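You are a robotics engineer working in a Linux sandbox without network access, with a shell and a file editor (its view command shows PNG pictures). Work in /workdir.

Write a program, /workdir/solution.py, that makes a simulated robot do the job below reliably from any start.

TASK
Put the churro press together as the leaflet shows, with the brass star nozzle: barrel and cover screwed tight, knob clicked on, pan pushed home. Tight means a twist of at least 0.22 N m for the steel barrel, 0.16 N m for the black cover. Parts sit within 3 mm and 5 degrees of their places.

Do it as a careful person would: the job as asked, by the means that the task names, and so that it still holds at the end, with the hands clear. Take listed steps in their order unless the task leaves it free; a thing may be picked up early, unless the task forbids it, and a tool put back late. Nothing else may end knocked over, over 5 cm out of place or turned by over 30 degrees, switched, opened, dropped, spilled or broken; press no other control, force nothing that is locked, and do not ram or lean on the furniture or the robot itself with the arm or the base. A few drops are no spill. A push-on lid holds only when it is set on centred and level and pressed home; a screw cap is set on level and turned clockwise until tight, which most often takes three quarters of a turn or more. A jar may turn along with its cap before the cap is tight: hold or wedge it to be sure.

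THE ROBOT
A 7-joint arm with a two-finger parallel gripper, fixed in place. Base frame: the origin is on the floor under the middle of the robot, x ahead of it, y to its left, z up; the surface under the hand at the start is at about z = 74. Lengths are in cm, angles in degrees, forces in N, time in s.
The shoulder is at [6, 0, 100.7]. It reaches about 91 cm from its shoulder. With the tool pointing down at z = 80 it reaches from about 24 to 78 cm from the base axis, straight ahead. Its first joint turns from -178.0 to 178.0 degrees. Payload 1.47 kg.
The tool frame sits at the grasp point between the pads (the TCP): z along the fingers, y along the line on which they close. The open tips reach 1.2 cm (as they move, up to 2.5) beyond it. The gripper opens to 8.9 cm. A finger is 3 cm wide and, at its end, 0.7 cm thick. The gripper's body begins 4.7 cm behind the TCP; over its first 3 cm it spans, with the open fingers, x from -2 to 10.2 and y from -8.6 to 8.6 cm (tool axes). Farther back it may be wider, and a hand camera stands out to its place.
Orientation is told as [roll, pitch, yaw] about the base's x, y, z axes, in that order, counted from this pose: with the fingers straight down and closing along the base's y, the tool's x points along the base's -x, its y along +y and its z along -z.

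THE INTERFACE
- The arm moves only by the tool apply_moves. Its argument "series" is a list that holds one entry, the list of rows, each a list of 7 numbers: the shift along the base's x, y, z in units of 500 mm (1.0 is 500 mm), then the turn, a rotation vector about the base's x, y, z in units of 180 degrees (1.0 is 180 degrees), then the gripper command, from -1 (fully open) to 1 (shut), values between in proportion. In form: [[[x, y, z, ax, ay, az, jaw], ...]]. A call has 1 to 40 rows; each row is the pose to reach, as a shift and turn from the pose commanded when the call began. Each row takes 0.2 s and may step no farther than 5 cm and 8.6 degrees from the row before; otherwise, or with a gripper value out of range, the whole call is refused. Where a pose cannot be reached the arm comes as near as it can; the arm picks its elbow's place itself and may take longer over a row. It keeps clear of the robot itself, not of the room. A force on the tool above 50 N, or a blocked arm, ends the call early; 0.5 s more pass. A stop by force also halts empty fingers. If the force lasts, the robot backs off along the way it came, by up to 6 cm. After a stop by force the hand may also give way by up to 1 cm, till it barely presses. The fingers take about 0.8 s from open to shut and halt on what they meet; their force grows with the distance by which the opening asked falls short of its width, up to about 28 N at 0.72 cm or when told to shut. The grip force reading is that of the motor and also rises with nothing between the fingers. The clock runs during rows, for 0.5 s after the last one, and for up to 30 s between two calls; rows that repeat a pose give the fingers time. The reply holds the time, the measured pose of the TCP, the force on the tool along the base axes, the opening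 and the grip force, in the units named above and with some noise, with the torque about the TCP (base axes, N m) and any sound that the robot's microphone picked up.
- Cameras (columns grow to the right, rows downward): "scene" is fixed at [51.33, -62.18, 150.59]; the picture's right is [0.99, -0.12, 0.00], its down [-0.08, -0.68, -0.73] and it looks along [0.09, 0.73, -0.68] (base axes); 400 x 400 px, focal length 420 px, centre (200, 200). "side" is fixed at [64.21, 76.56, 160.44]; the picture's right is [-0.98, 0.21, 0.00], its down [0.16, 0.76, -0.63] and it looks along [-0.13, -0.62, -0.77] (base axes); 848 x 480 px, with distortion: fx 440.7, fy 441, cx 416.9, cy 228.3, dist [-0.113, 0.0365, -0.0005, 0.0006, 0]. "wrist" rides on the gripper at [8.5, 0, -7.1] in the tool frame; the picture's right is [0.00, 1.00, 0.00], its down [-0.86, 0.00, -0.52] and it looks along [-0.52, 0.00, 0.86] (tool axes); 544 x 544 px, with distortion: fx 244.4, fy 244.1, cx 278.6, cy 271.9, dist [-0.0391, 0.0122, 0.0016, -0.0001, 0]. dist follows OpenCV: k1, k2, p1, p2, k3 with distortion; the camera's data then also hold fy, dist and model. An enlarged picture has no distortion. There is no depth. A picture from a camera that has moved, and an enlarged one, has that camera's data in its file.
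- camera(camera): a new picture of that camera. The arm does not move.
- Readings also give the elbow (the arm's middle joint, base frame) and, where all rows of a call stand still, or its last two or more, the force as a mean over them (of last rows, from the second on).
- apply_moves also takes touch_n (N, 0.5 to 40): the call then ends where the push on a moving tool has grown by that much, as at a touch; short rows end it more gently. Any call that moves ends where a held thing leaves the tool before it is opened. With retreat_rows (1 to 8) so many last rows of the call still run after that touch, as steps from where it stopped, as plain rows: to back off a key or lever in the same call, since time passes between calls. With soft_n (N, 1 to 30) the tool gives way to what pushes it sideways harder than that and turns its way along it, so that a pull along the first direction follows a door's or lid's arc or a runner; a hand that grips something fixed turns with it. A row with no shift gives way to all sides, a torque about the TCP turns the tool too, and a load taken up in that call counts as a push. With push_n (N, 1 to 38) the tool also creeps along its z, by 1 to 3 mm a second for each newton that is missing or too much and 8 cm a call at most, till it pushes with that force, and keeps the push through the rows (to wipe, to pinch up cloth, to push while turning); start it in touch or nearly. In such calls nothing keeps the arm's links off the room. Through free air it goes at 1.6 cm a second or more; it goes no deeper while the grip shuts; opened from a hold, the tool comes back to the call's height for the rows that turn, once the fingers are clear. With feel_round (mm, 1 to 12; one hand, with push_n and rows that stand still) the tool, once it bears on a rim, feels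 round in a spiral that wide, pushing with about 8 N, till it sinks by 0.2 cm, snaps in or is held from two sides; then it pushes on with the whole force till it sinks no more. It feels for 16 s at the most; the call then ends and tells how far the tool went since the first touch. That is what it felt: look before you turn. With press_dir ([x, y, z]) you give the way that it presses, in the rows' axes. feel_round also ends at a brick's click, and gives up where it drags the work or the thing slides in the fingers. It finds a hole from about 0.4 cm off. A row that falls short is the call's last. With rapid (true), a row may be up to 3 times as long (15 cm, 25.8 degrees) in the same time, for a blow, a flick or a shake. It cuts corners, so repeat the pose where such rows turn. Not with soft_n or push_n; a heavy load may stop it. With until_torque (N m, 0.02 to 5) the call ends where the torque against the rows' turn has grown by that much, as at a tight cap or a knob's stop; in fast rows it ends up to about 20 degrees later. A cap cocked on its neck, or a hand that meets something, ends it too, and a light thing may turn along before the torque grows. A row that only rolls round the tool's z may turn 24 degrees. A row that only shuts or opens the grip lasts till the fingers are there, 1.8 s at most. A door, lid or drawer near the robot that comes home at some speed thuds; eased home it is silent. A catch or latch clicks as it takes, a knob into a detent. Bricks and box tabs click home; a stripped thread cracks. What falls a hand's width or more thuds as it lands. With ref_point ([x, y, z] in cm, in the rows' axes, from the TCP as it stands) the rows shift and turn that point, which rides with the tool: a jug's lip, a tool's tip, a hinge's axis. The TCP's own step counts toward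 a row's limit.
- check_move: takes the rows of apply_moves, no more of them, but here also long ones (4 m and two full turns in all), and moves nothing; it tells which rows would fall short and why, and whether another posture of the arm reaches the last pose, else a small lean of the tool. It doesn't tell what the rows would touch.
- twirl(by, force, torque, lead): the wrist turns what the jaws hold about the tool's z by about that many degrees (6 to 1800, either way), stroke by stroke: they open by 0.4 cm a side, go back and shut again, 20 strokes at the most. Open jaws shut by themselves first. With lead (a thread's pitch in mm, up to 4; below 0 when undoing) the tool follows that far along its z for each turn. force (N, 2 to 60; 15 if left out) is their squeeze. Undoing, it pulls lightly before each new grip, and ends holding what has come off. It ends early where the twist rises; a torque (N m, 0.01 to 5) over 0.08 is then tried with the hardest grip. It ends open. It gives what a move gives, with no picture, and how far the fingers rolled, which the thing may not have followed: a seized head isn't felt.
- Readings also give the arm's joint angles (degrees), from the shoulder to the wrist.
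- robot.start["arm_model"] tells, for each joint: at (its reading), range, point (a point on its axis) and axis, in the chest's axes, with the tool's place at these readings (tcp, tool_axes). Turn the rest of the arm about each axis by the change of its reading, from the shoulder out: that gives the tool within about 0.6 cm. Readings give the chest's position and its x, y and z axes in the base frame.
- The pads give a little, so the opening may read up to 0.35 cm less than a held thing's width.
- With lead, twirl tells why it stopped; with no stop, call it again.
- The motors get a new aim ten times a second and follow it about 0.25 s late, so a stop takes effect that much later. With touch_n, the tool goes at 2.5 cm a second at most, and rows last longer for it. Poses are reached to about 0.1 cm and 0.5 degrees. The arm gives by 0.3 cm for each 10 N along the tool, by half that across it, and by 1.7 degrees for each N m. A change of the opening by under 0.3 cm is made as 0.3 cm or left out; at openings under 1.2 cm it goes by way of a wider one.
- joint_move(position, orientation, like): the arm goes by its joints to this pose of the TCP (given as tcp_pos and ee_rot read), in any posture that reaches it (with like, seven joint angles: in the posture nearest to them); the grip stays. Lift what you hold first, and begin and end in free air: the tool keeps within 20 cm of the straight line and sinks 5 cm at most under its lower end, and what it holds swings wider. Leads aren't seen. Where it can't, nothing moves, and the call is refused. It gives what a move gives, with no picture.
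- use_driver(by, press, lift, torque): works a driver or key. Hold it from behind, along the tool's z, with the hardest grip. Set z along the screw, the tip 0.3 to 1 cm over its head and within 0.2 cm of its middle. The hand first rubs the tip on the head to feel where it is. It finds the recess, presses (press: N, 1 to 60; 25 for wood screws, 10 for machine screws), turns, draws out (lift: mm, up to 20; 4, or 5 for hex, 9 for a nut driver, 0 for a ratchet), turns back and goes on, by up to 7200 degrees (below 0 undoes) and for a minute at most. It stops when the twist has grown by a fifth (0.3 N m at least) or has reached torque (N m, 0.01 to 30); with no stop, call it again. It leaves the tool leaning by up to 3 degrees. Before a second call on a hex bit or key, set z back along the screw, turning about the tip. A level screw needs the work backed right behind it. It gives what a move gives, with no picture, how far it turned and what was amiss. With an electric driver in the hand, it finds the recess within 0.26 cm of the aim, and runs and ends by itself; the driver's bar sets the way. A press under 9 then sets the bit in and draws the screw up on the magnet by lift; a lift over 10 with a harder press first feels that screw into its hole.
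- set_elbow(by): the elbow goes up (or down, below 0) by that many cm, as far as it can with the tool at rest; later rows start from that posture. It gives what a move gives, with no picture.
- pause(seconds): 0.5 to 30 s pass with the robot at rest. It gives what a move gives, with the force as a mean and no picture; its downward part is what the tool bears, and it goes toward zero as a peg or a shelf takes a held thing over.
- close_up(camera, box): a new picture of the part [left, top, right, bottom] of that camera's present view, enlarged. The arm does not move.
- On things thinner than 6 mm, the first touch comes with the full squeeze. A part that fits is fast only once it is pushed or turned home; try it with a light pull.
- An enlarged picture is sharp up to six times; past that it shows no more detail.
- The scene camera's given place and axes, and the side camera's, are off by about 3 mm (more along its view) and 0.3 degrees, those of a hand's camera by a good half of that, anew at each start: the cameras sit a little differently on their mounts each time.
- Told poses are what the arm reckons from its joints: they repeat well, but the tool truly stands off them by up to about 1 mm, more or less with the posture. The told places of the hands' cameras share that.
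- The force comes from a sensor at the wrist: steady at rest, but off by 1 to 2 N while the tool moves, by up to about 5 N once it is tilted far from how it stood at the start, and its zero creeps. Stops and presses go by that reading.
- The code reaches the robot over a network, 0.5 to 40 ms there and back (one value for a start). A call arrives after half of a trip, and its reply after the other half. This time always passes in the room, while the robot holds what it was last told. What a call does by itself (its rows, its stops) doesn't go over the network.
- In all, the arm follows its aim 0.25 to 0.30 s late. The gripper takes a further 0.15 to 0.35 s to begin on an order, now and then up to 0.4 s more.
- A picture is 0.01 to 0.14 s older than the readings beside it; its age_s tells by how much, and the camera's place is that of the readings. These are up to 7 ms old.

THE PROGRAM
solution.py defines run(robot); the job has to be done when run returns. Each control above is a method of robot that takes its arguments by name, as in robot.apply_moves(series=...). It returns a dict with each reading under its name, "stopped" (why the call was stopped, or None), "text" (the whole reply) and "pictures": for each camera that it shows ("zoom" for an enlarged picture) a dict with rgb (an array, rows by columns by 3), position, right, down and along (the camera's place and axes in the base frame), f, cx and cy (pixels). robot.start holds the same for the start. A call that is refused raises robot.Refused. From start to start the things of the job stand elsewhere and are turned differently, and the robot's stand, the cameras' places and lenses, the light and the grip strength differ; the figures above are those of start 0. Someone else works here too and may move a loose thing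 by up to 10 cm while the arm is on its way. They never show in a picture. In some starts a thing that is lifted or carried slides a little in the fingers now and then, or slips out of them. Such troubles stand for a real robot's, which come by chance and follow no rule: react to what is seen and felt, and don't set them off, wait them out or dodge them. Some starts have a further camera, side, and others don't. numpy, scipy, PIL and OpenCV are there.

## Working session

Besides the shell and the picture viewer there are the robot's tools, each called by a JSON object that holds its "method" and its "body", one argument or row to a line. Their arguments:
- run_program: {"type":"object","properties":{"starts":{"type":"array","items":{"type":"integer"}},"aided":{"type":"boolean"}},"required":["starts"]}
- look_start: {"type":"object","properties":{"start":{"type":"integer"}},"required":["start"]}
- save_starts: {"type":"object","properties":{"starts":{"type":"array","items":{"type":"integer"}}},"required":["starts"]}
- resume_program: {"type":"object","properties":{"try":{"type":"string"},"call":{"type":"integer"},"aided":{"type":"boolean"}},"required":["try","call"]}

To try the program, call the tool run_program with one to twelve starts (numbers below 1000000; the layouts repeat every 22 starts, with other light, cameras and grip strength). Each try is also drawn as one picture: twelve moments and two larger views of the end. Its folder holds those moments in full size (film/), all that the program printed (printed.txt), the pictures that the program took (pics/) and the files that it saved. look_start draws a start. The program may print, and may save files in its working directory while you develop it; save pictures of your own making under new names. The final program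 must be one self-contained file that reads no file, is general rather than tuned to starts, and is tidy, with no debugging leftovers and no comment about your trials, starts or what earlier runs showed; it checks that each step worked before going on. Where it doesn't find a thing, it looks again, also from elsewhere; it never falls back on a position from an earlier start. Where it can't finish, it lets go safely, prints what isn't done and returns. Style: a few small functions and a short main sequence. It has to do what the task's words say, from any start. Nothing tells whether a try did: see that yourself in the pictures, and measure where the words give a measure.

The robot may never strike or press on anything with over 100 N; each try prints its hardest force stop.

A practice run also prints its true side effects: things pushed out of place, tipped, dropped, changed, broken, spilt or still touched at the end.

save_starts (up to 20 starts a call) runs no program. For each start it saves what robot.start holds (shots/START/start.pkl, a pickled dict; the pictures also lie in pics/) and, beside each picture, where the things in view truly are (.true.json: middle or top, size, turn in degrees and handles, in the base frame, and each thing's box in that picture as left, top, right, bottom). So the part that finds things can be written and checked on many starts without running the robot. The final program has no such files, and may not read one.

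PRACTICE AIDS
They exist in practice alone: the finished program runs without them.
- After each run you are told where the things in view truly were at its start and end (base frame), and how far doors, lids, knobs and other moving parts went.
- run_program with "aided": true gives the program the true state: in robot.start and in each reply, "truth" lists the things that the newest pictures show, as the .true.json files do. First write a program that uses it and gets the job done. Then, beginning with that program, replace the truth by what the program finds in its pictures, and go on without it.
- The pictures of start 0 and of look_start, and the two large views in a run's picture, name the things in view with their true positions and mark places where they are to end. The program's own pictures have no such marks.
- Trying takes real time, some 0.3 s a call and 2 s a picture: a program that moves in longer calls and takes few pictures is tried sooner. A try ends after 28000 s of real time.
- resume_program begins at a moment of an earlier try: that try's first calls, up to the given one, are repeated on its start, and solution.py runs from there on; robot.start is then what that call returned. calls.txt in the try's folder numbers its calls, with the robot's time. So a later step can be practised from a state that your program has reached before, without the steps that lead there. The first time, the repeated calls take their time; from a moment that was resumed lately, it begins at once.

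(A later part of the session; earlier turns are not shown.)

```bash
cd /workdir && cat src/c_arm.py src/d_vision.py
```

```text
# ---------------------------------------------------------------- the arm

FULL_GAP = 8.88
PAD = 1.55
FINGERS_DOWN = turn(Y, 180)
CAMERA = np.array([8.5, 0.0, -7.1])
CAMERA_LEAN = 31.3


def tip_reach(gap):
    """How far the finger tips stand beyond the TCP at an opening."""
    return np.sqrt(5.5 ** 2 - (gap / 2 - 0.9) ** 2) - 2.97


def finger_blocks(gap):
    tip, blocks = tip_reach(gap), []
    elbow = np.interp(gap, [0, 5.3, FULL_GAP], [5.3, 7.5, 8.7])
    for side in (-1, 1):
        blocks += [box((-PAD, PAD), (side * gap / 2, side * (gap / 2 + 0.7)), (tip - 4.1, tip)),
                   box((-0.9, 0.9), (side * (gap / 2 + 0.7), side * (gap / 2 + 1.4)), (tip - 5.5, tip - 0.9)),
                   box((-0.9, 0.9), (side * (gap / 2 + 1.4), side * (gap / 2 + 3.0)), (-7.0, tip - 4.4)),
                   box((-0.8, 0.8), (side * (gap / 2 + 3.0), side * elbow), (-8.5, tip - 5.9))]
    return blocks


PALM = [box((-2.3, 2.3), (-5.2, 5.2), (-8.0, -4.7)), box((-3.7, 3.7), (-5.2, 5.2), (-18.0, -8.0)),
        box((-5.7, -3.2), (-1.8, 1.8), (-12.2, -8.2))]
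CAMERA_BODY = [box((8.0, 11.3), (-1.3, 1.3), (-10.4, -6.8)), box((3.7, 8.0), (-0.5, 0.5), (-13.0, -9.0))]
HAND_SKIN = np.vstack([skin(PALM + CAMERA_BODY, 1.1), (0, 0, -4.7)])


@cache
def finger_skin(gap):
    return skin(finger_blocks(gap), 0.8)


def tool_axes(yaw, lean=0.0):
    """Fingers down, the camera out along the yaw, and the finger tips swung that way by the lean."""
    return turn(UP, yaw + 180) @ turn(Y, lean) @ FINGERS_DOWN


class Kinematics:
    """Postures of the arm with the elbow up, and the room that its links take."""

    def __init__(self, start):
        model, chest = start["arm_model"], np.array(start["chest position"])
        self.zero = np.array(model["at"])
        self.limits = (np.array(model["range"]) + [4, -4]).T
        self.points, self.axes = np.array(model["point"]) + chest, unit(np.array(model["axis"]))
        self.tool = shift(*(model["tcp"] + chest))
        self.tool[:3, :3] = Rotation.from_matrix(np.transpose(model["tool_axes"])).as_matrix()
        self.shoulder, _, _, elbow, _, wrist, flange = self.points
        self.length = np.linalg.norm(elbow - self.shoulder) + np.linalg.norm(wrist - elbow)
        x, y, self.wrist_back = carry(inverse(self.tool), wrist)
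        self.wrist_aside = np.hypot(x, y)

    def forward(self, joints):
        rotation, origin, points, axes = np.eye(3), np.zeros(3), [], []
        for angle, point, axis in zip(np.radians(joints - self.zero), self.points, self.axes):
            points.append(rotation @ point + origin)
            axes.append(rotation @ axis)
            rotation = rotation @ cv2.Rodrigues(angle * axis)[0]
            origin = points[-1] - rotation @ point
        moved = shift(*origin)
        moved[:3, :3] = rotation
        return moved @ self.tool, np.array(points), np.array(axes)

    def slack(self, pose):
        """How much reach is left at a pose of the tool, or at each of many."""
        x, y, z = np.einsum("...ij,...i->j...", pose[..., :3, :3], self.shoulder - pose[..., :3, 3])
        return self.length - np.hypot(np.hypot(x, y) - self.wrist_aside, z - self.wrist_back)

    def solve(self, pose, joints=None):
        if self.slack(pose) < 0.25:
            return None
        if joints is None:
            bearing = heading(carry(pose, self.wrist_back * UP) - self.shoulder)
            camera_side = heading(np.cross(pose[:3, 1], -UP))
            joints = np.array([bearing, 30, 0, 95, 0, 55, (bearing - camera_side + 180) % 360 - 180])
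        for _ in range(30):
            at, points, axes = self.forward(joints)
            error = np.r_[pose[:3, 3] - at[:3, 3], 20 * np.radians(turn_between(at, pose))]
            if np.linalg.norm(error) < 0.03:
                return joints
            jacobian = np.vstack([np.cross(axes, at[:3, 3] - points).T, 20 * axes.T]) * [1, 1, 0.3, 1, 1, 1, 1]
            step = jacobian.T @ np.linalg.solve(jacobian @ jacobian.T + 0.3 * np.eye(6), error)
            step = np.degrees(step) * [1, 1, 0.3, 1, 1, 1, 1]
            joints = np.clip(joints + step / max(1, np.abs(step).max() / 25), *self.limits)
        return None

    def links(self, joints):
        """The tool's pose, and balls that cover the wrist and the forearm."""
        pose, points, axes = self.forward(joints)
        wrist, ahead, aside = points[5], axes[4], axes[5]
        offsets = [(0, 0), (0, -4), (-6, -5), (-12, -3), (-18, 0), (-25, 0)]
        balls = [wrist + a * ahead + b * aside for a, b in offsets]
        return pose, np.vstack([balls, points[3], carry(pose, [[0, 0, -20], [0, 0, -25]])])


class Arm:
    """The robot's controls, in terms of poses."""

    def __init__(self, robot):
        self.robot, self.reading = robot, robot.start
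        self.kinematics = Kinematics(robot.start)
        self.jaw = -1.0
        picture = robot.start["pictures"]["wrist"]
        self.lens = View.of(picture, np.zeros(3))
        self.picture_size = len(picture["rgb"])
        self.first_pose, self.distortion = self.pose, picture["dist"][:2]

    @property
    def pose(self):
        pose = shift(*self.reading["tcp_pos"])
        pose[:3, :3] = Rotation.from_euler("xyz", self.reading["ee_rot"], degrees=True).as_matrix()
        return pose @ FINGERS_DOWN

    @property
    def gap(self):
        return self.reading["finger_gap"]

    @property
    def joints(self):
        return np.array(self.reading["joint angles"])

    def wrist_pixels(self, points):
        """Where points fall in the wrist camera's plain, distorted picture."""
        flat = self.lens.project(carry(self.first_pose @ inverse(self.pose), points)) - self.lens.centre
        square = np.minimum(np.square(flat / self.lens.focal).sum(1, keepdims=True), 2)
        return self.lens.centre + flat * (1 + self.distortion[0] * square + self.distortion[1] * square ** 2)

    def ask(self, control, **arguments):
        try:
            return getattr(self.robot, control)(**arguments)
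        except self.robot.Refused as refusal:
            raise Setback(f"{control} was refused: {refusal}") from None

    def call(self, control, **arguments):
        self.reading = self.ask(control, **arguments)
        return self.reading

    def rows(self, steps, **options):
        """Run rows of (shift, turn); tells whether the call ran to its end."""
        rows = [[*(np.array(s[:3]) / 50).tolist(), *(np.array(s[3:]) / 180).tolist(), self.jaw] for s in steps]
        return not self.call("apply_moves", series=[rows], **options)["stopped"]

    def slide(self, goal, pace=2.0, **options):
        """Go straight to a pose, by so many cm a row; tells whether nothing stopped the arm."""
        way = np.r_[goal[:3, 3] - self.pose[:3, 3], turn_between(self.pose, goal)]
        count = int(min(38, 1 + max(np.linalg.norm(way[:3]) / pace, np.linalg.norm(way[3:]) / 6)))
        return self.rows([way * min(1, i / count) for i in range(1, count + 2)], **options)

    def swing(self, joints):
        """Go to a posture by the joints, through free air, in stages short enough to be foreseen."""
        stages = 1 + int((np.abs(joints - self.joints) / [70, 30, 40, 30, 40, 40, 120]).max())
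        for stage in np.linspace(self.joints, joints, stages + 1)[1:]:
            pose = self.kinematics.forward(stage)[0] @ inverse(FINGERS_DOWN)
            angles = Rotation.from_matrix(pose[:3, :3]).as_euler("xyz", degrees=True)
            self.call("joint_move", position=pose[:3, 3].tolist(), orientation=angles.tolist(), like=stage.tolist())
            if self.reading["stopped"]:
                raise Setback(f"the arm was stopped on its way: {self.reading['stopped']}")

    def grip(self, gap):
        self.jaw = float(np.clip(1 - 2 * gap / FULL_GAP, -1, 1))
        self.rows([np.zeros(6)] * 3)
# ---------------------------------------------------------------- pictures

class View:
    """A picture without distortion, with the camera's true place."""

    def __init__(self, image, camera, focal, centre, white):
        self.image, self.camera, self.focal, self.centre, self.white = image, camera, focal, centre, white
        self.eye, self.size, self.tones = camera[:3, 3], np.array(image.shape[1::-1]), {}

    @classmethod
    def of(cls, picture, mount_error, white=None):
        image, focal = picture["rgb"].astype(np.float32), picture["f"]
        centre = np.array([picture["cx"], picture["cy"]]) - 0.5
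        if picture.get("dist") is not None:
            lens = np.array([[focal, 0, centre[0]], [0, picture["fy"], centre[1]], [0, 0, 1]])
            plain = np.array([[focal, 0, centre[0]], [0, focal, centre[1]], [0, 0, 1]])
            image = cv2.undistort(image, lens, np.array(picture["dist"]), None, plain)
        camera = shift(*picture["position"])
        camera[:3, :3] = Rotation.from_matrix(np.c_[picture["right"], picture["down"], picture["along"]]).as_matrix()
        return cls(image, camera @ shift(*mount_error), focal, centre, white)

    def project(self, points):
        local = (points - self.eye) @ self.camera[:3, :3]
        return self.centre + self.focal * local[..., :2] / np.maximum(local[..., 2:], 0.1)

    def on_level(self, pixels, level):
        flat = (np.asarray(pixels) - self.centre) / self.focal
        rays = flat @ self.camera[:3, :2].T + self.camera[:3, 2]
        return self.eye + rays * (level - self.eye[2]) / np.minimum(rays[..., 2:], -0.01)

    def scale_at(self, point):
        """Pixels to the cm."""
        return self.focal / max((point - self.eye) @ self.camera[:3, 2], 1.0)

    def holds(self, pixels):
        return ((pixels > 2) & (pixels < self.size - 3)).all(-1)

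    def reduced(self, point, scale):
        """The picture at no more than about so many pixels to the cm at a point."""
        factor = scale / self.scale_at(point)
        if factor > 0.8:
            return self
        image = cv2.resize(self.image, None, fx=factor, fy=factor, interpolation=cv2.INTER_AREA)
        return View(image, self.camera, self.focal * factor, (self.centre + 0.5) * factor - 0.5, self.white)

    @cached_property
    def colours(self):
        red, green, blue = np.moveaxis(np.log(cv2.GaussianBlur(self.image, (0, 0), 0.7) + 4), -1, 0)
        return np.stack([red - green, blue - green, (red + green + blue) / 3], -1)

    def likeness(self, tone):
        if tone not in self.tones:
            self.tones[tone] = np.exp(-0.5 * np.square(np.square((self.colours - self.white - tone[0]) / tone[1])).sum(-1))
        return self.tones[tone]

    def covered(self, placed):
        """Mask of the pixels that some placed blocks fill."""
        mask = np.zeros(self.size[::-1], np.uint8)
        for pose, blocks in placed:
            for block in blocks:
                points = carry(pose, skin([block], 0.4 * max(block[3:])))
                points = points[(points - self.eye) @ self.camera[:3, 2] > 1]
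                if len(points) > 2:
                    cv2.fillConvexPoly(mask, cv2.convexHull(np.int32(self.project(points))), 1)
        return cv2.dilate(mask, np.ones((5, 5), np.uint8)) > 0

    @cached_property
    def grain(self):
        """Edges as complex numbers: the angle is twice that of the gradient, the size nears 1 where it is clear."""
        logs = np.log(cv2.GaussianBlur(self.image, (0, 0), 0.7) + 15)
        slopes = (cv2.Sobel(logs, -1, 1, 0) + 1j * cv2.Sobel(logs, -1, 0, 1)) / 8
        return (slopes ** 2).mean(-1) / ((np.abs(slopes) ** 2).mean(-1) + 0.03 ** 2)

    def outline(self, shape, pose, solids=None):
        """A shape's edge points in view, their pixels, the normals there, and the share that is in view."""
        points, along = shape.edges(carry(inverse(pose), self.eye))
        placed = carry(pose, points)
        pixels = self.project(placed)
        normals = unit(self.project(carry(pose, points + 0.01 * along)) - pixels)[:, ::-1] * [1, -1]
        seen = self.holds(pixels)
        if solids:
            seen &= ~solids.hide(placed, self.eye)
        return points[seen], pixels[seen], normals[seen], seen.sum() / max(len(seen), 1)

    def nearest_edges(self, pixels, normals, reach):
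        """How far along its normal the best edge lies from each pixel, and how clear it is."""
        steps = np.arange(-reach - 2, reach + 2.1, 0.5)
        lines = pixels[:, None] + steps[:, None] * normals[:, None]
        sideways = normals[:, None, ::-1] * [1, -1]
        profiles = np.mean([cv2.remap(self.image, np.float32(lines + s * sideways), None, cv2.INTER_LINEAR,
                                      borderMode=cv2.BORDER_REPLICATE) for s in (-2, -1, 0, 1, 2)], 0)
        slopes = np.linalg.norm(gaussian_filter1d(profiles, 2, axis=1, order=1), axis=2)
        before, here, after = slopes[:, 3:-5], slopes[:, 4:-4], slopes[:, 5:-3]
        merit = np.sqrt(here) * np.exp(-(steps[4:-4] / reach) ** 2) * (here > before) * (here >= after)
        best = np.arange(len(pixels)), merit.argmax(1)
        between = (after - before)[best] / (np.abs(2 * here - before - after)[best] + 1e-6)
        contrast = (merit[best] > 0) * here[best] / (0.006 * (profiles.mean((1, 2)) + 40))
        return steps[4:-4][best[1]] + 0.25 * np.clip(between, -1, 1), contrast ** 2 / (1 + contrast ** 2)


def sum_over(field, pixels, weights, reach):
    """Weighted mean of a field at some pixels, for every shift of them within the reach."""
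    windows = sliding_window_view(np.pad(field, reach), (2 * reach + 1,) * 2)
    columns, rows = np.int32(pixels + 0.5).T
    return np.real(np.tensordot(weights, windows[rows, columns], 1)) / len(pixels)


def match(view, shape, pose, reach, solids=None):
    """Shift a pose, by up to the reach, to where edges and colour agree best; gives (score, pose).

    The shift is level, unless the camera looks almost level itself.
    """
    _, pixels, normals, share = view.outline(shape, pose, solids)
    faces = carry(pose, shape.faces[shape.shows(shape.faces, carry(inverse(pose), view.eye))])
    if solids:
        faces = faces[~solids.hide(faces, view.eye)]
    faces = view.project(faces)
    faces = faces[view.holds(faces)]
    if share < 0.3 or len(faces) < 3 or len(pixels) < 10:
        return 0.0, pose
    middle = carry(pose, shape.middle)
    reach = int(reach * view.scale_at(middle))
    edges = sum_over(view.grain, pixels, (normals @ [1, -1j]) ** 2, reach)
    scores = edges * (0.3 + 0.7 * sum_over(view.likeness(shape.tone), faces, np.ones(len(faces)), reach)) * min(1, share + 0.3)
    best = np.array(np.unravel_index(scores.argmax(), scores.shape))[::-1] - reach
    if unit(view.eye - middle)[2] < 0.4:
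        return scores.max(), shift(*view.camera[:3, :2] @ best / view.scale_at(middle)) @ pose
    return scores.max(), shift(*view.on_level(view.project(middle) + best, middle[2]) - middle) @ pose


def refine(view, shape, pose, doubt, solids=None, reach=0.25, axes=np.eye(3)):
    """Fit a pose to the edges; doubt bounds its shift and turn along the axes. Gives (agreement, pose)."""
    middle, first = carry(pose, shape.middle), pose
    scale, change = view.scale_at(middle), np.zeros(6)

    def changed(by):
        return shift(*axes @ by[:3]) @ about(middle, turn(axes @ by[3:])) @ first

    for width in np.geomspace(max(reach * scale, 3), 2.5, 5):
        points, pixels, normals, share = view.outline(shape, pose, solids)
        if len(points) < 15:
            return 0.0, pose
        offsets, clear = view.nearest_edges(pixels, normals, round(width))
        targets = (pixels * normals).sum(1) + offsets

        def misses(by):
            return (view.project(carry(changed(by), points)) * normals).sum(1) - targets

        slopes = np.array([misses(change + step) - misses(change) for step in 0.01 * np.eye(6)]).T / 0.01
        for narrowing in (0.6, 0.4, 0.3, 0.3):
            miss = misses(change)
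            weights = clear / (1 + (miss / (narrowing * width)) ** 2) ** 2 * 30 / len(points) / (0.3 * width) ** 2
            normal = slopes.T * weights @ slopes + np.diag(1 / np.square(doubt))
            change = change - np.linalg.solve(normal, slopes.T @ (weights * miss) + change / np.square(doubt))
        pose = changed(change)
    return np.mean(clear * (np.abs(misses(change)) < max(1.2, 0.03 * scale))), pose


def likely_spots(view, shape, allowed, count):
    """Places where a shape's colour and edges gather."""
    size = 0.6 * shape.span * view.scale_at(view.on_level(view.centre, TABLE))
    tone = view.likeness(shape.tone) * allowed
    evidence = cv2.GaussianBlur(np.float32(tone), (0, 0), size / 2)
    evidence *= cv2.GaussianBlur(np.float32(np.abs(view.grain) * tone), (0, 0), size / 2)
    floor = max(0.002, 0.05 * evidence.max())
    for _ in range(count):
        _, peak, _, spot = cv2.minMaxLoc(evidence)
        if peak < floor:
            return
        cv2.circle(evidence, spot, int(2 * size), 0, -1)
        yield view.on_level(spot, TABLE + min(shape.height / 2, 2.5))


def ways_to_lie(shape):
    for lean in shape.leans:
        period = 360 if lean % 180 else 1 if shape.round else 180
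        for yaw in range(0, period, 15 if shape.span > 4 else 30):
            yield lean, yaw


def detect(view, shape, spot, level_at, solids, reach=1.0):
    """The best way in which a thing can be at rest near a spot; gives (score, pose)."""
    found = []
    guesses = [match(view, shape, shape.resting(*spot[:2], level_at(spot), *way), reach + 0.6 * shape.span)
               for way in ways_to_lie(shape)]
    for _, pose in sorted(guesses, key=lambda guess: -guess[0])[:4]:
        middle = carry(pose, shape.middle)
        settled = view.on_level(view.project(middle), middle[2] + level_at(middle) - shape.lowest(pose))
        pose = match(view, shape, shift(*settled - middle) @ pose, 1.0, solids)[1]
        pose = refine(view, shape, pose, (0.5, 0.5, 0.02, 0.1, 0.1, 10), solids, 0.6)[1]
        found.append((match(view, shape, pose, 0.15, solids)[0] * (1 if tilt(pose) < 5 else 0.9), pose))
    return max(found, key=lambda guess: guess[0])


def table_colour(view):
    """The colour of the table in an overview: that of its bluer pixels."""
    colours = view.colours[:view.size[1] // 2].reshape(-1, 3)
    blueness = colours[:, 1] - colours[:, 0]
    return np.median(colours[blueness > np.percentile(blueness, 95) - 0.15], axis=0)


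def table_top(view):
    """Corners of the stretch of table that an overview shows."""
    bare = cv2.morphologyEx(np.uint8(view.likeness(BARE) > 0.5), cv2.MORPH_OPEN, np.ones((7, 7), np.uint8))
    patches = cv2.findContours(bare, cv2.RETR_EXTERNAL, cv2.CHAIN_APPROX_SIMPLE)[0]
    if not patches:
        return np.zeros((0, 3))
    return view.on_level(cv2.convexHull(max(patches, key=cv2.contourArea))[:, 0], TABLE)


def leaflet_foot(view):
    """The long straight border between table and paper; gives (score, pose of its middle)."""
    ahead, across = np.meshgrid(np.arange(65, 110, 0.25), np.arange(-60, 60, 0.5), indexing="ij")
    grid, found = np.stack([ahead, across, np.full_like(ahead, TABLE)], -1), []
    for yaw in range(-30, 31):
        turned = about((85, 0, 0), turn(UP, yaw))
        pixels = np.float32(view.project(carry(turned, grid)))
        bare, paper = (cv2.blur(cv2.remap(np.float32(view.likeness(tone)), pixels, None, cv2.INTER_LINEAR), (1, 4))
                       for tone in (BARE, PAPER))
        border = cv2.blur(np.roll(bare, 2, axis=0) * np.roll(paper, -2, axis=0), (2 * LEAFLET_WIDTH, 1))
        found.append((border.max(), turned @ shift(*grid[np.unravel_index(border.argmax(), border.shape)])))
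    return max(found, key=lambda guess: guess[0])
```

```bash
cd /workdir && cat src/e_scene.py src/f_plan.py
```

```text
# ---------------------------------------------------------------- what is where

OVERVIEWS = [(50, -18), (72, 7), (50, 32)]
MORE_OVERVIEWS = [(68, -25), (68, 38), (42, 5), (58, 10), (42, -30), (42, 45)]
FAIR, SURE = 0.28, 0.42

# How far a pose may be off: shifts and turns.
LEVEL = (0.5, 0.5, 0.001, 0.01, 0.01, 10)
FREE = (0.5, 0.5, 0.5, 0.01, 0.01, 0.01)
IN_HAND = (0.3, 0.1, 0.3, 2, 4, 1)


class Scene:
    """The things as last seen, and the looking that keeps them up to date."""

    def __init__(self, arm):
        self.arm = arm
        self.mount_error, self.white = np.zeros(3), None
        self.stand = self.leaflet = None
        self.table = np.zeros((0, 2), np.float32)
        self.loose, self.fitted = {}, {}
        self.held, self.in_hand = None, None

    def placed(self, but=()):
        """Every known thing that is not in the hand, as (pose, blocks)."""
        things = {**self.loose, **self.fitted}
        placed = [(pose, SHAPES[name].blocks) for name, pose in things.items() if name not in but]
        if self.stand is not None:
            pieces = {"stand": (self.stand, STAND), "plate": (self.stand @ shift(PLATE_MIDDLE), PLATE.blocks)}
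            placed += [piece for name, piece in pieces.items() if name not in but]
        if self.leaflet is not None:
            placed.append((self.leaflet, LEAFLET))
        return placed

    def hand(self):
        return [(self.arm.pose, PALM + finger_blocks(self.arm.gap))]

    def screens(self, but=()):
        """What may hide a thing from the camera."""
        held = [(self.arm.pose @ self.in_hand, SHAPES[self.held].blocks)] if self.held not in (None, *but) else []
        return Solids(self.hand() + held + self.placed(but))

    def level_at(self, point):
        if self.stand is not None:
            x, y, _ = carry(inverse(self.stand), point)
            if abs(x - PLATE_MIDDLE) < 9 and abs(y) < 7:
                return TABLE + PLATE_TOP
        return TABLE

    def inside_table(self, point):
        return cv2.pointPolygonTest(self.table, (float(point[0]), float(point[1])), True)

    def picture(self):
        picture = self.arm.ask("camera", camera="wrist")["pictures"]["wrist"]
        view = View.of(picture, self.mount_error, self.white)
        if self.white is None:
            self.white = view.white = table_colour(view)
        return view

    def close_up(self, points):
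        """An enlarged picture that holds some points."""
        pixels = self.arm.wrist_pixels(points)
        size = self.arm.picture_size
        half = np.clip(np.ptp(pixels, axis=0).max() / 2, size / 12, size / 2)
        middle = np.clip((pixels.min(0) + pixels.max(0)) / 2, half, size - half)
        corners = [int(value) for value in (*middle - half, *middle + half)]
        return View.of(self.arm.ask("close_up", camera="wrist", box=corners)["pictures"]["zoom"], self.mount_error, self.white)

    def measure(self, name, shape, pose, doubt, reach=1.0, axes=np.eye(3)):
        """Fit a shape that is within the reach of a pose to a close-up; gives (agreement, pose)."""
        points = carry(pose, shape.skin)
        view = self.view = self.close_up(np.vstack([points + reach * way for way in (X, -X, Y, -Y)]))
        screens = self.screens((name,))
        coarse = view.reduced(carry(pose, shape.middle), 40 / shape.span ** 0.5)
        pose = match(coarse, shape, pose, reach, screens)[1]
        pose = refine(coarse, shape, pose, doubt, screens, 0.3, axes)[1]
        return refine(view, shape, pose, doubt, screens, 0.1, axes)

    def search(self, view, name, count=4, on_stand=False):
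        """Guesses, as (score, pose), of where a thing lies in an overview, away from the known things."""
        shape, but = SHAPES[name], (name, "stand", "plate") if on_stand else (name,)
        allowed = np.zeros(view.size[::-1], np.uint8)
        cv2.fillConvexPoly(allowed, cv2.convexHull(np.int32(view.project(table_top(view)))), 1)
        allowed[view.covered(view.hand + self.placed(but))] = 0
        screens, others = Solids(view.hand + self.placed((name,))), Solids(FURNITURE + self.placed((name,)))
        guesses = [detect(view, shape, spot, self.level_at, screens) for spot in likely_spots(view, shape, allowed, count)]
        return sorted(((score, pose) for score, pose in guesses
                       if np.mean(others.distance(carry(pose, shape.skin)) < -0.3) < 0.1), key=lambda guess: -guess[0])

    def take_stock(self, views, names):
        """Find things in some overviews; the surest claims its place first."""
        guesses = {name: self.best_guess(views, name) for name in names}
        while guesses:
            name = max(guesses, key=lambda key: guesses[key][0])
            score, pose = guesses.pop(name)
            if score < FAIR:
                return
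            self.loose[name] = pose
            taken = Solids([(pose, SHAPES[name].blocks)])
            for other, (_, guess) in guesses.items():
                if guess is not None and taken.distance(carry(guess, SHAPES[other].skin)).min() < 0:
                    guesses[other] = self.best_guess(views, other)

    def best_guess(self, views, name):
        guesses = [pose for view in views for _, pose in self.search(view, name)[:2]]
        return max([(0.0, None)] + [(self.support(views, name, pose) or 0.0, pose) for pose in guesses], key=lambda guess: guess[0])

    def support(self, views, name, pose):
        """How well the overviews that show a pose bear it out; None if none shows it."""
        shape, scores = SHAPES[name], []
        for view in views:
            screens = Solids(view.hand + self.placed((name,)))
            if view.outline(shape, pose, screens)[3] > 0.6:
                scores.append(match(view, shape, pose, 0.6, screens)[0])
        return np.mean(scores) if scores else None

    def refresh(self, view):
        """Look for the things that an overview does not show where they were."""
        gone = {name: pose for name, pose in self.loose.items() if (self.support([view], name, pose) or 1) < FAIR}
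        for name in gone:
            del self.loose[name]
        self.take_stock([view], [name for name in SHAPES if name not in (*self.loose, *self.fitted, self.held)])
        return gone

    def overview(self):
        view = self.picture()
        view.hand = self.hand()
        self.table = cv2.convexHull(np.float32(np.vstack([self.table, table_top(view)[:, :2]])))[:, 0]
        return view

    def find_stand(self, views):
        found = [(0.0, None)]
        for view in views:
            screens = Solids(view.hand)
            allowed = np.zeros(view.size[::-1], np.uint8)
            cv2.fillConvexPoly(allowed, cv2.convexHull(np.int32(view.project(table_top(view)))), 1)
            for spot in likely_spots(view, PLATE, allowed, 2):
                score, plate = detect(view, PLATE, spot, lambda _: TABLE, screens)
                for yaw in (0, 180):
                    stand = shift(*plate[:2, 3], TABLE) @ turn(UP, heading(plate[:, 0]) + yaw) @ shift(-PLATE_MIDDLE)
                    found.append((score * match(view, BOSS, stand @ shift(z=BOSS_TOP - BOSS.height), 0.8, screens)[0], stand))
        score, stand = max(found, key=lambda guess: guess[0])
        self.stand = stand if score > FAIR ** 2 else None

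    def find_leaflet(self, views):
        score, foot = max((leaflet_foot(view) for view in views), key=lambda guess: guess[0])
        self.leaflet = foot @ turn(Y, LEAFLET_LEAN) if score > 0.15 else None
# ---------------------------------------------------------------- planning

PAD_POINTS = list(itertools.product((0, -0.5, 0.5, -1, 1), (1.5, 0.95, 0.7, 0.45, 0.25)))
LINK_RADIUS = 4.6


@dataclass(frozen=True)
class Plan:
    """Take a part from the start pose to the goal pose, with the tool at the hold in the part's own frame."""
    cost: float
    hold: np.ndarray = None
    opening: float = 0.0
    start: np.ndarray = None
    goal: np.ndarray = None
    final: bool = False


@cache
def holds(name):
    """The ways to hold a part, as (cost, hold, opening), the firmest first."""
    part, shape, found = PARTS[name], SHAPES[name], []
    surface = np.vstack([shape.faces, *(points for points, _ in shape.creases)])
    for (rank, grip), lean, (aside, depth) in itertools.product(enumerate(part.grips), part.leans, PAD_POINTS):
        hold = shift(*grip) @ tool_axes(0, lean) @ shift(-aside, 0, depth - tip_reach(part.width))
        if Solids([(hold, PALM + finger_blocks(part.width + 0.3))]).room(surface) > 0.03:
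            cost = 0.1 * rank + 0.6 * abs(aside) + 0.7 / depth
            found += [(cost, hold, part.width + 1.6), (cost + 0.8, hold, part.width + 0.8)]
    return sorted(found, key=lambda way: way[0])


class Site:
    """A pose of a part, and how well the hand can work there."""

    def __init__(self, scene, name, poses, final=False):
        self.kinematics, self.width, self.poses = scene.arm.kinematics, PARTS[name].width, np.array(poses)
        supports = ("plate", "stand", *scene.fitted) if final else ("plate",) * (scene.level_at(poses[0][:3, 3]) > TABLE)
        self.solids = Solids(FURNITURE + scene.placed((name,)))
        self.neighbours = Solids([(shift(z=-1000), PLATE.blocks)] + scene.placed((name, *supports)))

    def best(self, hold, opening, bound):
        """The cheapest of the poses for a hold, as (cost, pose), if one costs less than the bound."""
        tools, best = self.poses @ hold, (bound, None)
        costs = self.rough_costs(tools, opening, bound)
        for index in np.argsort(costs):
            if costs[index] >= best[0]:
                break
            cost = costs[index] + self.closer_cost(tools[index], opening, best[0] - costs[index])
            best = min(best, (cost, self.poses[index]), key=lambda choice: choice[0])
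        return best

    def rough_costs(self, tools, opening, bound):
        slack = self.kinematics.slack(shift(z=3) @ tools)
        lean = np.degrees(np.arccos(np.clip(-tools[:, 2, 2], -1, 1)))
        outward = (unit(np.cross(tools[:, :3, 1], -UP)) * unit(tools[:, :3, 3] * [1, 1, 0])).sum(1)
        costs = (lean / 35) ** 2 + (tools[:, 2, 1] / 0.2) ** 2 + 0.4 * (1 - outward) + 0.5 / np.maximum(slack, 0.1)
        costs += 5 * np.minimum(unit(CAMERA) @ tools[:, 2, :3].T - 0.3, 0) ** 2
        costs[(slack < 0.5) | (lean > 85) | (costs > bound)] = np.inf
        fair = np.flatnonzero(np.isfinite(costs))
        if len(fair):
            tips = [(x, side * (gap / 2 + out), tip_reach(gap), 1) for gap, out in ((self.width, 0), (opening, 0.7))
                    for side in (-1, 1) for x in (-PAD, 0, PAD)]
            points = (tools[fair] @ np.transpose(tips)).transpose(0, 2, 1)[..., :3].reshape(-1, 3)
            costs[fair[self.solids.distance(points).reshape(len(fair), -1).min(1) < 0.11]] = np.inf
        return costs

    def closer_cost(self, tool, opening, bound):
        fingers, cost = carry(tool, finger_skin(opening)), 0.0
        for solids, points, least, ample in ((self.neighbours, fingers, 0.2, 1.5), (self.solids, fingers, 0.11, 0.11),
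                                             (self.solids, carry(tool, HAND_SKIN), 0.4, 2.5)):
            room = min(solids.room(points - back * tool[:3, 2], ample) for back in (0, 3, 6))
            cost += 0.7 / max(room, least) - 0.7 / ample
            if room < least or cost > bound:
                return np.inf
        joints = self.kinematics.solve(tool)
        if joints is None or self.solids.room(self.kinematics.links(joints)[1], 10) < LINK_RADIUS + 1:
            return np.inf
        return cost + ((joints[3:] / [148, 120, 110, 160]) ** [24, 2, 4, 4]).sum() + np.exp(-(joints[5] / 12) ** 2)


def spun(name, pose, rolls=(0,)):
    """The poses in which a part looks the same, also tipped up over either side."""
    shape = SHAPES[name]
    tipped = [about((0, -np.sign(roll) * (shape.radius + shape.core[1]), 0), turn(X, roll)) for roll in rolls]
    return [pose @ turn(UP, yaw) @ tip for yaw in range(0, 360, 15 if shape.round else 180) for tip in tipped]


def free_spot(scene, name):
    """A place on the table within easy reach, well away from other things."""
    spots = np.array([(x, y, TABLE + 1) for x in range(38, 64, 2) for y in range(-40, 45, 2)
                      if 42 < np.hypot(x, y) < 64 and scene.inside_table((x, y)) > 5 + SHAPES[name].span])
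    if not len(spots):
        raise Setback("no free spot on the table")
    room = np.minimum(Solids(scene.placed((name,))).distance(spots), 8 + SHAPES[name].span)
    way = np.linalg.norm(spots - scene.loose[name][:3, 3], axis=1) + np.linalg.norm(spots - scene.stand[:3, 3], axis=1)
    return spots[np.argmax(room - 0.04 * way), :2]


def seat_pose(scene, name):
    return scene.stand @ shift(PAN_IN if name == "pan" else 0, 0, PARTS[name].seat)


def make_plan(scene, name, to_fit=True):
    """The best next move of a part: to its place if that goes well, else to where and how it is easier to take."""
    shape, spot = SHAPES[name], free_spot(scene, name)
    source, best = Site(scene, name, spun(name, scene.loose[name], PARTS[name].rolls)), Plan(40.0)
    goals = [(0, spun(name, seat_pose(scene, name)))] if to_fit else []
    for lean in shape.leans:
        ways = [shape.resting(*spot, TABLE, lean, yaw) for yaw in range(0, 360, 15)]
        if not 0 < lean < 180 or tilt(scene.loose[name]) > 20:
            rolled = [way @ turn(UP, roll) for way in ways for roll in (0, 180)] if lean % 180 else ways
            goals.append((5 + 10 * (lean > 0) + lean / 30, rolled))
    for extra, poses in goals:
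        target = Site(scene, name, poses, final=not extra)
        for cost, hold, opening in holds(name):
            if extra + cost > best.cost:
                break
            if not extra and PARTS[name].twist and np.abs(hold[:2, 2:]).max() > 0.01:
                continue
            left = best.cost - extra - cost
            if np.isfinite(target.rough_costs(target.poses @ hold, opening, left)).any():
                taking, start = source.best(hold, opening, left)
                putting, goal = target.best(hold, opening, left - taking) if start is not None else (0, None)
                if goal is not None:
                    best = Plan(extra + cost + taking + putting, hold, opening, start, goal, not extra)
    if best.hold is None:
        raise Setback(f"no way to take the {name}")
    return best
```

```bash
cd /workdir && cat src/g_moves.py src/h_hands.py x_log.py x2.py x1.py build.sh ed.py
```

```text
# ---------------------------------------------------------------- moving about

def raised(kinematics, tool, height):
    """The tool's pose at no less than a height, drawn in as far as the reach demands."""
    tool = shift(z=max(0, height - tool[2, 3])) @ tool
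    while height > TABLE and kinematics.slack(tool) < 1:
        tool = shift(*-unit(tool[:3, 3] * [1, 1, 0])) @ tool
    return tool


def way_is_clear(scene, solids, start, end):
    """Whether hand, load and arm keep their distance between two postures; near the ends less will do."""
    arm, rooms, places = scene.arm, [], []
    points = np.vstack([HAND_SKIN, finger_skin(round(arm.gap, 1))] +
                       ([carry(scene.in_hand, SHAPES[scene.held].skin)] if scene.held else []))
    for joints in np.linspace(start, end, 3 + int(np.abs(end - start).max() / 3)):
        tool, balls = arm.kinematics.links(joints)
        rooms.append(min(solids.room(carry(tool, points)), solids.room(balls, 10) - LINK_RADIUS))
        places.append(tool[:3, 3])
    needs = [0.7 * rooms[i] - 0.1 + 0.15 * np.linalg.norm(np.array(places) - places[i], axis=1) for i in (0, -1)]
    return (rooms >= np.minimum(2.5, np.minimum(*needs))).all()


def travel(scene, tool):
    """Swing to a pose, over the top of whatever is or may have been put in between."""
    arm, kinematics = scene.arm, scene.arm.kinematics
    solids = Solids(FURNITURE + scene.placed())
    clutter = Solids([(shift(z=5) @ FURNITURE[0][0], FURNITURE[0][1])] + scene.placed())
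    for height in (TABLE, *range(86, 125, 4)):
        poses = [raised(kinematics, arm.pose, height), raised(kinematics, tool, height), tool]
        way = [arm.joints if distance(poses[0], arm.pose) < 0.01 else kinematics.solve(poses[0], arm.joints)]
        way = [arm.joints, *way, kinematics.solve(poses[1]), kinematics.solve(tool)]
        if any(joints is None for joints in way):
            continue
        legs = list(zip(way, way[1:], (solids, clutter if distance(*poses[:2]) > 10 else solids, solids)))
        legs = [leg for leg in legs if np.abs(leg[0] - leg[1]).max() > 0.1]
        if all(way_is_clear(scene, obstacles, start, end) for start, end, obstacles in legs):
            for _, end, _ in legs:
                arm.swing(end)
            return
    raise Setback("no clear way for the arm")


def viewpoint(point, far, yaw, slant=0.0):
    """The tool's pose with the camera looking down at a point from that far, the slant away from straight down."""
    return shift(*point) @ tool_axes(yaw, CAMERA_LEAN - slant) @ turn(Y, -CAMERA_LEAN) @ shift(z=-far) @ turn(Y, CAMERA_LEAN) @ shift(*-CAMERA)


def overview_from(scene, x, y, height=42):
    travel(scene, viewpoint((x, y, TABLE), height, heading([x - 6, y])))
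    return scene.overview()


def calibrate(scene):
    """Find how the camera sits on its mount, and where the boss is, from views of the boss from three sides."""
    top, rows, sights = shift(z=BOSS_TOP), [], []
    for yaw, aside, back in ((-80, 2, 3), (0, 0, -2), (80, -2, 3)):
        boss = scene.stand @ top
        travel(scene, shift(*boss[:3, 3]) @ tool_axes(heading(boss[:, 3]) + yaw) @ shift(-2 - back, aside, -5))
        agreement, seen = scene.measure("stand", BORE, boss, FREE)
        if agreement < SURE:
            raise Setback("the boss is not clear to see")
        ray = unit(seen[:3, 3] - scene.view.eye)
        weights = np.eye(3) - 0.7 * np.outer(ray, ray)
        rows.append(weights @ np.c_[np.eye(3)[:, :2], -scene.view.camera[:3, :3]])
        sights.append(weights @ (seen[:3, 3] - boss[2, 3] * UP))
    x, y, *error = np.linalg.lstsq(np.vstack(rows), np.hstack(sights), rcond=None)[0]
    scene.stand[:2, 3] = x, y
    scene.mount_error += error
# ---------------------------------------------------------------- taking and putting

def back_off(arm, by=4.0):
    goal = arm.pose @ shift(z=-by)
    if not arm.slide(goal):
        arm.slide(goal)


def take(scene, name, plan):
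    """Look once more from close by, grip the part and lift it."""
    arm, part, shape = scene.arm, PARTS[name], SHAPES[name]
    arm.grip(plan.opening)
    depth = min(tip_reach(part.width) - carry(inverse(plan.hold), shape.skin)[:, 2].min(), 5)
    travel(scene, plan.start @ plan.hold @ shift(z=-depth - 2.5))
    agreement, pose = scene.measure(name, shape, scene.loose[name], LEVEL)
    if agreement < SURE:
        raise Setback(f"the {name} is not where it was")
    tool = pose @ inverse(scene.loose[name]) @ plan.start @ plan.hold
    scene.loose[name] = pose
    arm.slide(tool @ shift(z=-depth - 0.7))
    if not (arm.slide(tool @ shift(z=-0.5), touch_n=5) and arm.slide(tool, touch_n=5)):
        back_off(arm)
        raise Setback(f"the fingers met something at the {name}")
    arm.grip(0)
    if abs(arm.gap - part.width) > 0.5:
        arm.grip(plan.opening)
        back_off(arm)
        raise Setback(f"the fingers missed the {name}")
    del scene.loose[name]
    scene.held, scene.in_hand = name, shift(*carry(inverse(arm.pose), tool[:3, 3]) * [1, 0, 1]) @ inverse(plan.hold)
    arm.slide(shift(z=3) @ arm.pose, pace=1)


def check_hold(scene):
    """See how the held part sits in the fingers."""
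    name, tool = scene.held, scene.arm.pose
    agreement, pose = scene.measure(name, SHAPES[name], tool @ scene.in_hand, IN_HAND, 0.5, tool[:3, :3])
    if agreement < SURE or abs(scene.arm.gap - PARTS[name].width) > 0.5:
        raise Setback(f"the {name} has slipped")
    scene.in_hand = inverse(tool) @ pose


def bring(scene, pose, **options):
    """Take the held part straight to a pose."""
    return scene.arm.slide(pose @ inverse(scene.in_hand), **options)


def let_go(scene, opening):
    """Open and draw back; gives the pose in which the part was left."""
    pose = scene.arm.pose @ scene.in_hand
    depth = tip_reach(opening) - carry(scene.in_hand, SHAPES[scene.held].skin)[:, 2].min()
    scene.arm.grip(opening)
    scene.held = None
    back_off(scene.arm, min(depth, 5) + 2)
    return pose


def set_down(scene, plan):
    name = scene.held
    travel(scene, shift(z=3) @ plan.goal @ inverse(scene.in_hand))
    check_hold(scene)
    bring(scene, shift(z=0.8) @ plan.goal, touch_n=4)
    bring(scene, shift(z=-0.5) @ plan.goal, pace=0.15, touch_n=3)
    let_go(scene, plan.opening)
    scene.loose[name] = plan.goal


def line_up(scene, goal):
    """Hold the part just over its place, going by pictures of both from the same posture; gives the place."""
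    part, (mate, shape, height) = PARTS[scene.held], PARTS[scene.held].mate
    over = shift(z=part.entry - part.seat + 2) @ goal @ inverse(scene.in_hand)
    travel(scene, shift(*-4 * unit(np.cross(over[:3, 1], -UP))) @ over)
    check_hold(scene)
    agreement, seen = scene.measure(mate, shape, {"stand": scene.stand, **scene.fitted}[mate] @ shift(z=height), LEVEL, 0.5)
    if agreement < SURE:
        raise Setback(f"the {mate} is not clear to see")
    goal = shift(*seen[:2, 3] - goal[:2, 3]) @ goal
    for above in (1.5, 0.4, 0.3):
        bring(scene, shift(z=part.entry - part.seat + above) @ goal, pace=1.5)
    return goal
import pickle, time, os
np.set_printoptions(suppress=True,precision=2,linewidth=200)
_call=Arm.call; _N=[0]
def _log(*a): print(f"[{_N[0]}]",*a,flush=True)
_ask=Arm.ask
def ask(self,control,**k):
    _N[0]+=1
    return _ask(self,control,**k)
Arm.ask=ask
def call(self,control,**k):
    r=_call(self,control,**k)
    if control=='joint_move' and np.abs(np.array(k['like'])-r['joint angles']).max()>8: _log('POSTURE',np.array(k['like']),np.array(r['joint angles']))
    opts={a:b for a,b in k.items() if a not in('series','position','orientation','like')}
    if opts or r['stopped'] or (control=='apply_moves' and not np.any(np.array(k['series'][0])[:,:6])):
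        extra=[l for l in r['text'].split('\n') if not l.startswith(('time','tcp_pos','ee_rot','ft_','mean force','finger_gap','gripper_force','joint','elbow','chest'))]
        _log(control[:5],opts,np.array(r['tcp_pos']),'F',np.array(r['ft_force']),'T',np.array(r['ft_torque']),'gap',r['finger_gap'],r['gripper_force'],' | '.join(e[:170].replace('the force on the tool changed by as much as was asked; the commanded pose now lies on the row\'s line, as far along as the tool got','TOUCH') for e in extra))
    return r
Arm.call=call
def _bgr(view): return np.ascontiguousarray(np.uint8(np.clip(view.image[:,:,::-1],0,255)))
def _draw(im,view,shape,pose,solids,col):
    for u in view.outline(shape,pose,solids)[1]: cv2.circle(im,tuple(np.int32(u*16)),20,col,-1,cv2.LINE_AA,4)
_measure=Scene.measure
def measure(self,name,shape,pose,doubt,reach=1.0,axes=np.eye(3)):
    a,p=_measure(self,name,shape,pose,doubt,reach,axes)
    m=shape.middle; d=axes.T@(carry(p,m)-carry(pose,m))
    _log('  measure',name,'held' if name==self.held else '',f"{a:.2f}",'at',p[:3,3],'d',d,'turn',axes.T@turn_between(pose,p))
    im=_bgr(self.view); _draw(im,self.view,shape,p,self.screens((name,)),(0,255,0))
    cv2.imwrite(f"m{_N[0]:03d}_{name.replace(' ','_')}.jpg",im)
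    v=self.view
    pickle.dump(dict(image=np.uint8(v.image),camera=v.camera,focal=v.focal,centre=v.centre,white=v.white,name=name,guess=pose,fit=p,doubt=doubt,reach=reach,axes=axes,state=_state(self)),open(f"m{_N[0]:03d}.pkl",'wb'))
    return a,p
Scene.measure=measure
def _state(s): return dict({k:getattr(s,k) for k in('mount_error','white','stand','leaflet','table','loose','fitted','held','in_hand')},pose=s.arm.pose,gap=s.arm.gap,jaw=s.arm.jaw)
def mark(s,label):
    _log('==',label,'t',s.arm.reading['time']); pickle.dump(_state(s),open(f"s{_N[0]:03d}.pkl",'wb'))
def restore(robot,path,first):
    st=pickle.load(open(path,'rb')); now=robot.start
    class R: start=pickle.load(open(f'/workdir/shots/{first}/start.pkl','rb'))
    arm=Arm(R); arm.robot=robot; arm.jaw=st.pop('jaw'); st.pop('pose'); st.pop('gap')
    arm.call('pause',seconds=0.5)
    s=Scene(arm); s.__dict__.update(st); return s
def describe(p):
    a,b=p.start@p.hold,p.goal@p.hold
    f=lambda t:f"lean {tilt(t@FINGERS_DOWN):.0f} cam {heading(np.cross(t[:3,1],-UP)):.0f}"
    return f"cost {p.cost:.1f} final {p.final} from {p.start[:3,3]} tilt {tilt(p.start):.0f} pick[{f(a)}] put[{f(b)}] goal {p.goal[:3,3]} tcp {p.hold[:3,3]} open {p.opening:.1f}"
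_plan=make_plan
def make_plan(scene,name,*a,**k):
    p=_plan(scene,name,*a,**k); _log('PLAN',name,describe(p)); return p
def run(robot):
    sc=restore(robot,'/workdir/runs/020_start0/s042.pkl',0); arm=sc.arm
    for k in range(3):
        r=arm.call('twirl',by=720,torque=0.3,lead=2.0); print(r['text'])
        if 'tight' in r['text'] or r['stopped']: break
    arm.grip(6.6); back_off(arm,6); sc.held=None
    sc.fitted['barrel']=sc.measure('barrel',SHAPES['barrel'],shift(66.06,9.93,80.3),FREE)[1]
    mark(sc,'screwed')
def run(robot):
    arm=Arm(robot); sc=Scene(arm)
    views=[overview_from(sc,x,y) for x,y in OVERVIEWS[::-1]]
    sc.find_stand(views); sc.find_leaflet(views); sc.take_stock(views,SHAPES)
    _log({n:p[:3,3] for n,p in sc.loose.items()},sc.stand[:3,3])
    calibrate(sc); _log(sc.mount_error,sc.stand[:3,3],heading(sc.stand[:,0]))
    mark(sc,'calibrated')
    for name in ('nozzle','gasket'):
        p=make_plan(sc,name); take(sc,name,p); goal=line_up(sc,p.goal)
        mark(sc,'lined up')
        bring(sc,shift(z=-0.4)@goal,pace=0.15,touch_n=4)
        _log('foot',(arm.pose@sc.in_hand)[:3,3]-[0,0,TABLE])
        sc.fitted[name]=let_go(sc,p.opening)
        sc.measure(name,SHAPES[name],sc.fitted[name],FREE)
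        mark(sc,name+' on')
    name='barrel'
    p=make_plan(sc,name); take(sc,name,p); set_down(sc,p); mark(sc,'barrel stands')
    p=make_plan(sc,name); take(sc,name,p); goal=line_up(sc,p.goal)
    mark(sc,'lined up')
    bring(sc,shift(z=-1)@goal,pace=0.15,touch_n=4)
    _log('foot',(arm.pose@sc.in_hand)[:3,3]-[0,0,TABLE])
    mark(sc,'barrel on')
#!/bin/bash
# build.sh [extra files]: joins the modules into solution.py
python3 - "$@" <<'PY'
import sys,glob
parts=[open(f).read().strip('\n') for f in sorted(glob.glob('/workdir/src/*.py'))]
open('/workdir/core.py','w').write('\n\n\n'.join(parts)+'\n')
parts+=[open(f).read().strip('\n') for f in sys.argv[1:]]
open('/workdir/solution.py','w').write('\n\n\n'.join(parts)+'\n')
PY
def sub(f,a,b):
    f='/workdir/'+f; s=open(f).read(); assert s.count(a)==1,(f,a,s.count(a)); open(f,'w').write(s.replace(a,b))
def between(f,a,b,new):
    """replace from the start of a up to (not including) b; b None = end of file"""
    f='/workdir/'+f; s=open(f).read(); assert s.count(a)==1,(f,a,s.count(a)); i=s.index(a); j=len(s) if b is None else s.index(b,i+1)
    open(f,'w').write(s[:i]+new+s[j:])
```

```bash
cd /workdir && cat tune.py | head -60; cat runs/021_start0/printed.txt | tail -20; tail -5 runs/021_start0/calls.txt; cat shots/0/pics/000_scene.true.json | head -80
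```

```text
from dev import *
from scipy.optimize import least_squares
def load(f,cal=None):
    d=pickle.load(open(f,'rb')); cam=d['camera']
    if cal is not None: cam=cam@shift(*-d['state']['mount_error'])@shift(*cal[:3])@turn(cal[3:6])
    d['view']=View(np.float32(d['image']),cam,d['focal'],d['centre'],d['white'])
    class A: pose=d['state']['pose']; gap=d['state']['gap']
    s=Scene(A); s.__dict__.update({k:v for k,v in d['state'].items() if k not in('pose','gap')}); d['scene']=s; d['screens']=s.screens((d['name'],))
    return d
def rings(d,shape,pose,rz,reach=6):
    """for each (r,z): fit radius and centre offset with z fixed"""
    v=d['view']; out=[]
    for r,z in rz:
        q=np.array([r,0,0.])
        for it in range(3):
            P,al=shape.ring(q[0],z,0.08); o=np.cross(al,UP); P0,_=shape.ring(r,z,0.08)
            P=P+[q[1],q[2],0]
            base=shape.ring(r,z,0.08)[0]
            a=np.linspace(0,2*np.pi,120,endpoint=False); o=np.c_[np.cos(a),np.sin(a),0*a]
            base=r*o+z*UP; ok=shape.shows(base,carry(inverse(pose),v.eye))&~d['screens'].hide(carry(pose,base),v.eye)
            f=lambda q:v.project(carry(pose,q[0]*o+[q[1],q[2],z]))
            u=f(q); ok&=v.holds(u)
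            if ok.sum()<10: break
            n=unit(f(q+[0,0,0])-v.project(carry(pose,q[0]*(o+0.01*np.cross(UP,o))+[q[1],q[2],z])))[:,::-1]*[1,-1]
            dd,c=v.nearest_edges(u,n,reach); t=(u*n).sum(1)+dd
            s=least_squares(lambda w:np.r_[(c*((f(w)*n).sum(1)-t))[ok],w[1:]*(1 if ok.mean()>.7 else 1000)],q,loss='cauchy',f_scale=1); q=s.x
        out.append(f"({r:.3f},{z:.2f})->r {q[0]:.3f} off {q[1]:+.3f},{q[2]:+.3f} vis {ok.mean():.1f} clear {c[ok].mean() if ok.any() else 0:.1f}")
    return out
CAL0=np.array([0.008,-0.097,-0.043,0.063,-0.222,0.19])
if __name__=='__main__':
    for f,z in (('016',74),('024',None),('032',79.19),('036',74)):
        d=load(f'runs/009_start0/m{f}.pkl',CAL0); sh=SHAPES[d['name']]; pose=d['guess'].copy()
        if z: pose=shift(*d['fit'][:2,3],z)
        pose=refine(d['view'],sh,pose,LEVEL,d['screens'],0.3)[1]
        print(f,d['name'],pose[:3,3],pose[:3,3]-d['guess'][:3,3])
        for l in rings(d,sh,pose,[c for c in sh.outline if c[0]>0]): print('    ',l)
strokes: 5
[3] twirl {'by': 720, 'torque': 0.3, 'lead': 2.0} [66.08 10.02 88.38] F [-0.3  0.2  0.2] T [-0.03 -0.03  0.  ] gap 7.21 0.0 fingers rolled: 308.0 | strokes: 4 | stopped: the twist at the wrist rose to the torque asked for
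time: 296.6
tcp_pos: [66.08, 10.02, 88.38]
ee_rot: [0.2, -0.7, 75.4]
ft_force: [-0.3, 0.2, 0.2]
mean force: [-0.32, 0.23, 0.05]
ft_torque: [-0.03, -0.03, 0.0]
finger_gap: 7.21
gripper_force: 0.0
joint angles: [21.7, 32.0, -16.0, 88.2, 10.4, 61.1, 107.6]
elbow: [24.9, 5.99, 122.88]
chest position: [-0.01, -0.0, 100.7]
chest axes: [[1.0, 0.0, 0.0], [0.0, 1.0, 0.0], [0.0, 0.0, 1.0]]
fingers rolled: 308.0
strokes: 4
stopped: the twist at the wrist rose to the torque asked for
[4] apply {} [66.08 10.03 88.38] F [-0.2  0.4 -0.1] T [-0.06 -0.02  0.  ] gap 6.59 0.0 
[6]   measure barrel  0.67 at [65.99  9.94 80.29] d [-0.07  0.01 -0.01] turn [ 0.  0. -0.]
[6] == screwed t 299.6
125 258.2 s twirl
126 296.6 s twirl
127 298.2 s apply_moves
128 299.6 s apply_moves
129 299.7 s close_up
{"time_s": 0.0, "things": [{"name": "brass star nozzle", "centre": [55.3, 50.2, 75.6], "size": [4.3, 4.3, 3.2], "yaw": 137.0, "tilt": 0, "foot_top_z": [74.0, 77.2], "box": [162, 124, 176, 137]}, {"name": "orange gasket", "centre": [76.7, 12.5, 74.5], "size": [5.2, 5.2, 1.0], "yaw": 154.0, "tilt": 0, "foot_top_z": [74.0, 75.0], "box": [252, 203, 272, 219]}, {"name": "white plunger", "centre": [59.1, -27.2, 80.5], "size": [4.2, 4.2, 13.1], "yaw": -50.0, "tilt": 0, "foot_top_z": [74.0, 87.1], "box": [206, 331, 229, 379]}, {"name": "wooden palm disc", "centre": [55.0, 19.8, 74.7], "size": [5.4, 5.4, 1.4], "yaw": 4.0, "tilt": 0, "foot_top_z": [74.0, 75.4], "box": [165, 190, 186, 207]}, {"name": "steel drip pan", "centre": [55.4, -7.2, 74.9], "size": [5.4, 10.5, 1.8], "yaw": -111.0, "tilt": 0, "foot_top_z": [74.0, 75.8], "box": [161, 265, 213, 297]}, {"name": "steel barrel", "centre": [70.1, 24.2, 76.8], "size": [6.0, 6.0, 9.5], "yaw": -139.0, "tilt": 94, "foot_top_z": [73.5, 80.1], "box": [211, 159, 248, 192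]}, {"name": "black cover", "centre": [68.2, -5.4, 74.8], "size": [5.8, 5.8, 1.7], "yaw": -55.0, "tilt": 0, "foot_top_z": [74.0, 75.7], "box": [230, 256, 256, 281]}, {"name": "red knob", "centre": [48.1, 19.0, 75.1], "size": [2.2, 2.2, 2.2], "yaw": -101.0, "tilt": 0, "foot_top_z": [74.0, 76.2], "box": [145, 197, 154, 207]}, {"name": "plain steel nozzle", "centre": [58.0, 28.2, 76.0], "size": [4.3, 4.3, 3.2], "yaw": -90.0, "tilt": 0, "foot_top_z": [74.4, 77.6], "box": [176, 165, 192, 177]}, {"name": "nozzle block", "centre": [58.0, 32.0, 75.3], "size": [14.0, 5.6, 2.6], "yaw": -90.0, "tilt": 0, "foot_top_z": [74.0, 76.6], "box": [171, 149, 195, 187]}]}
```

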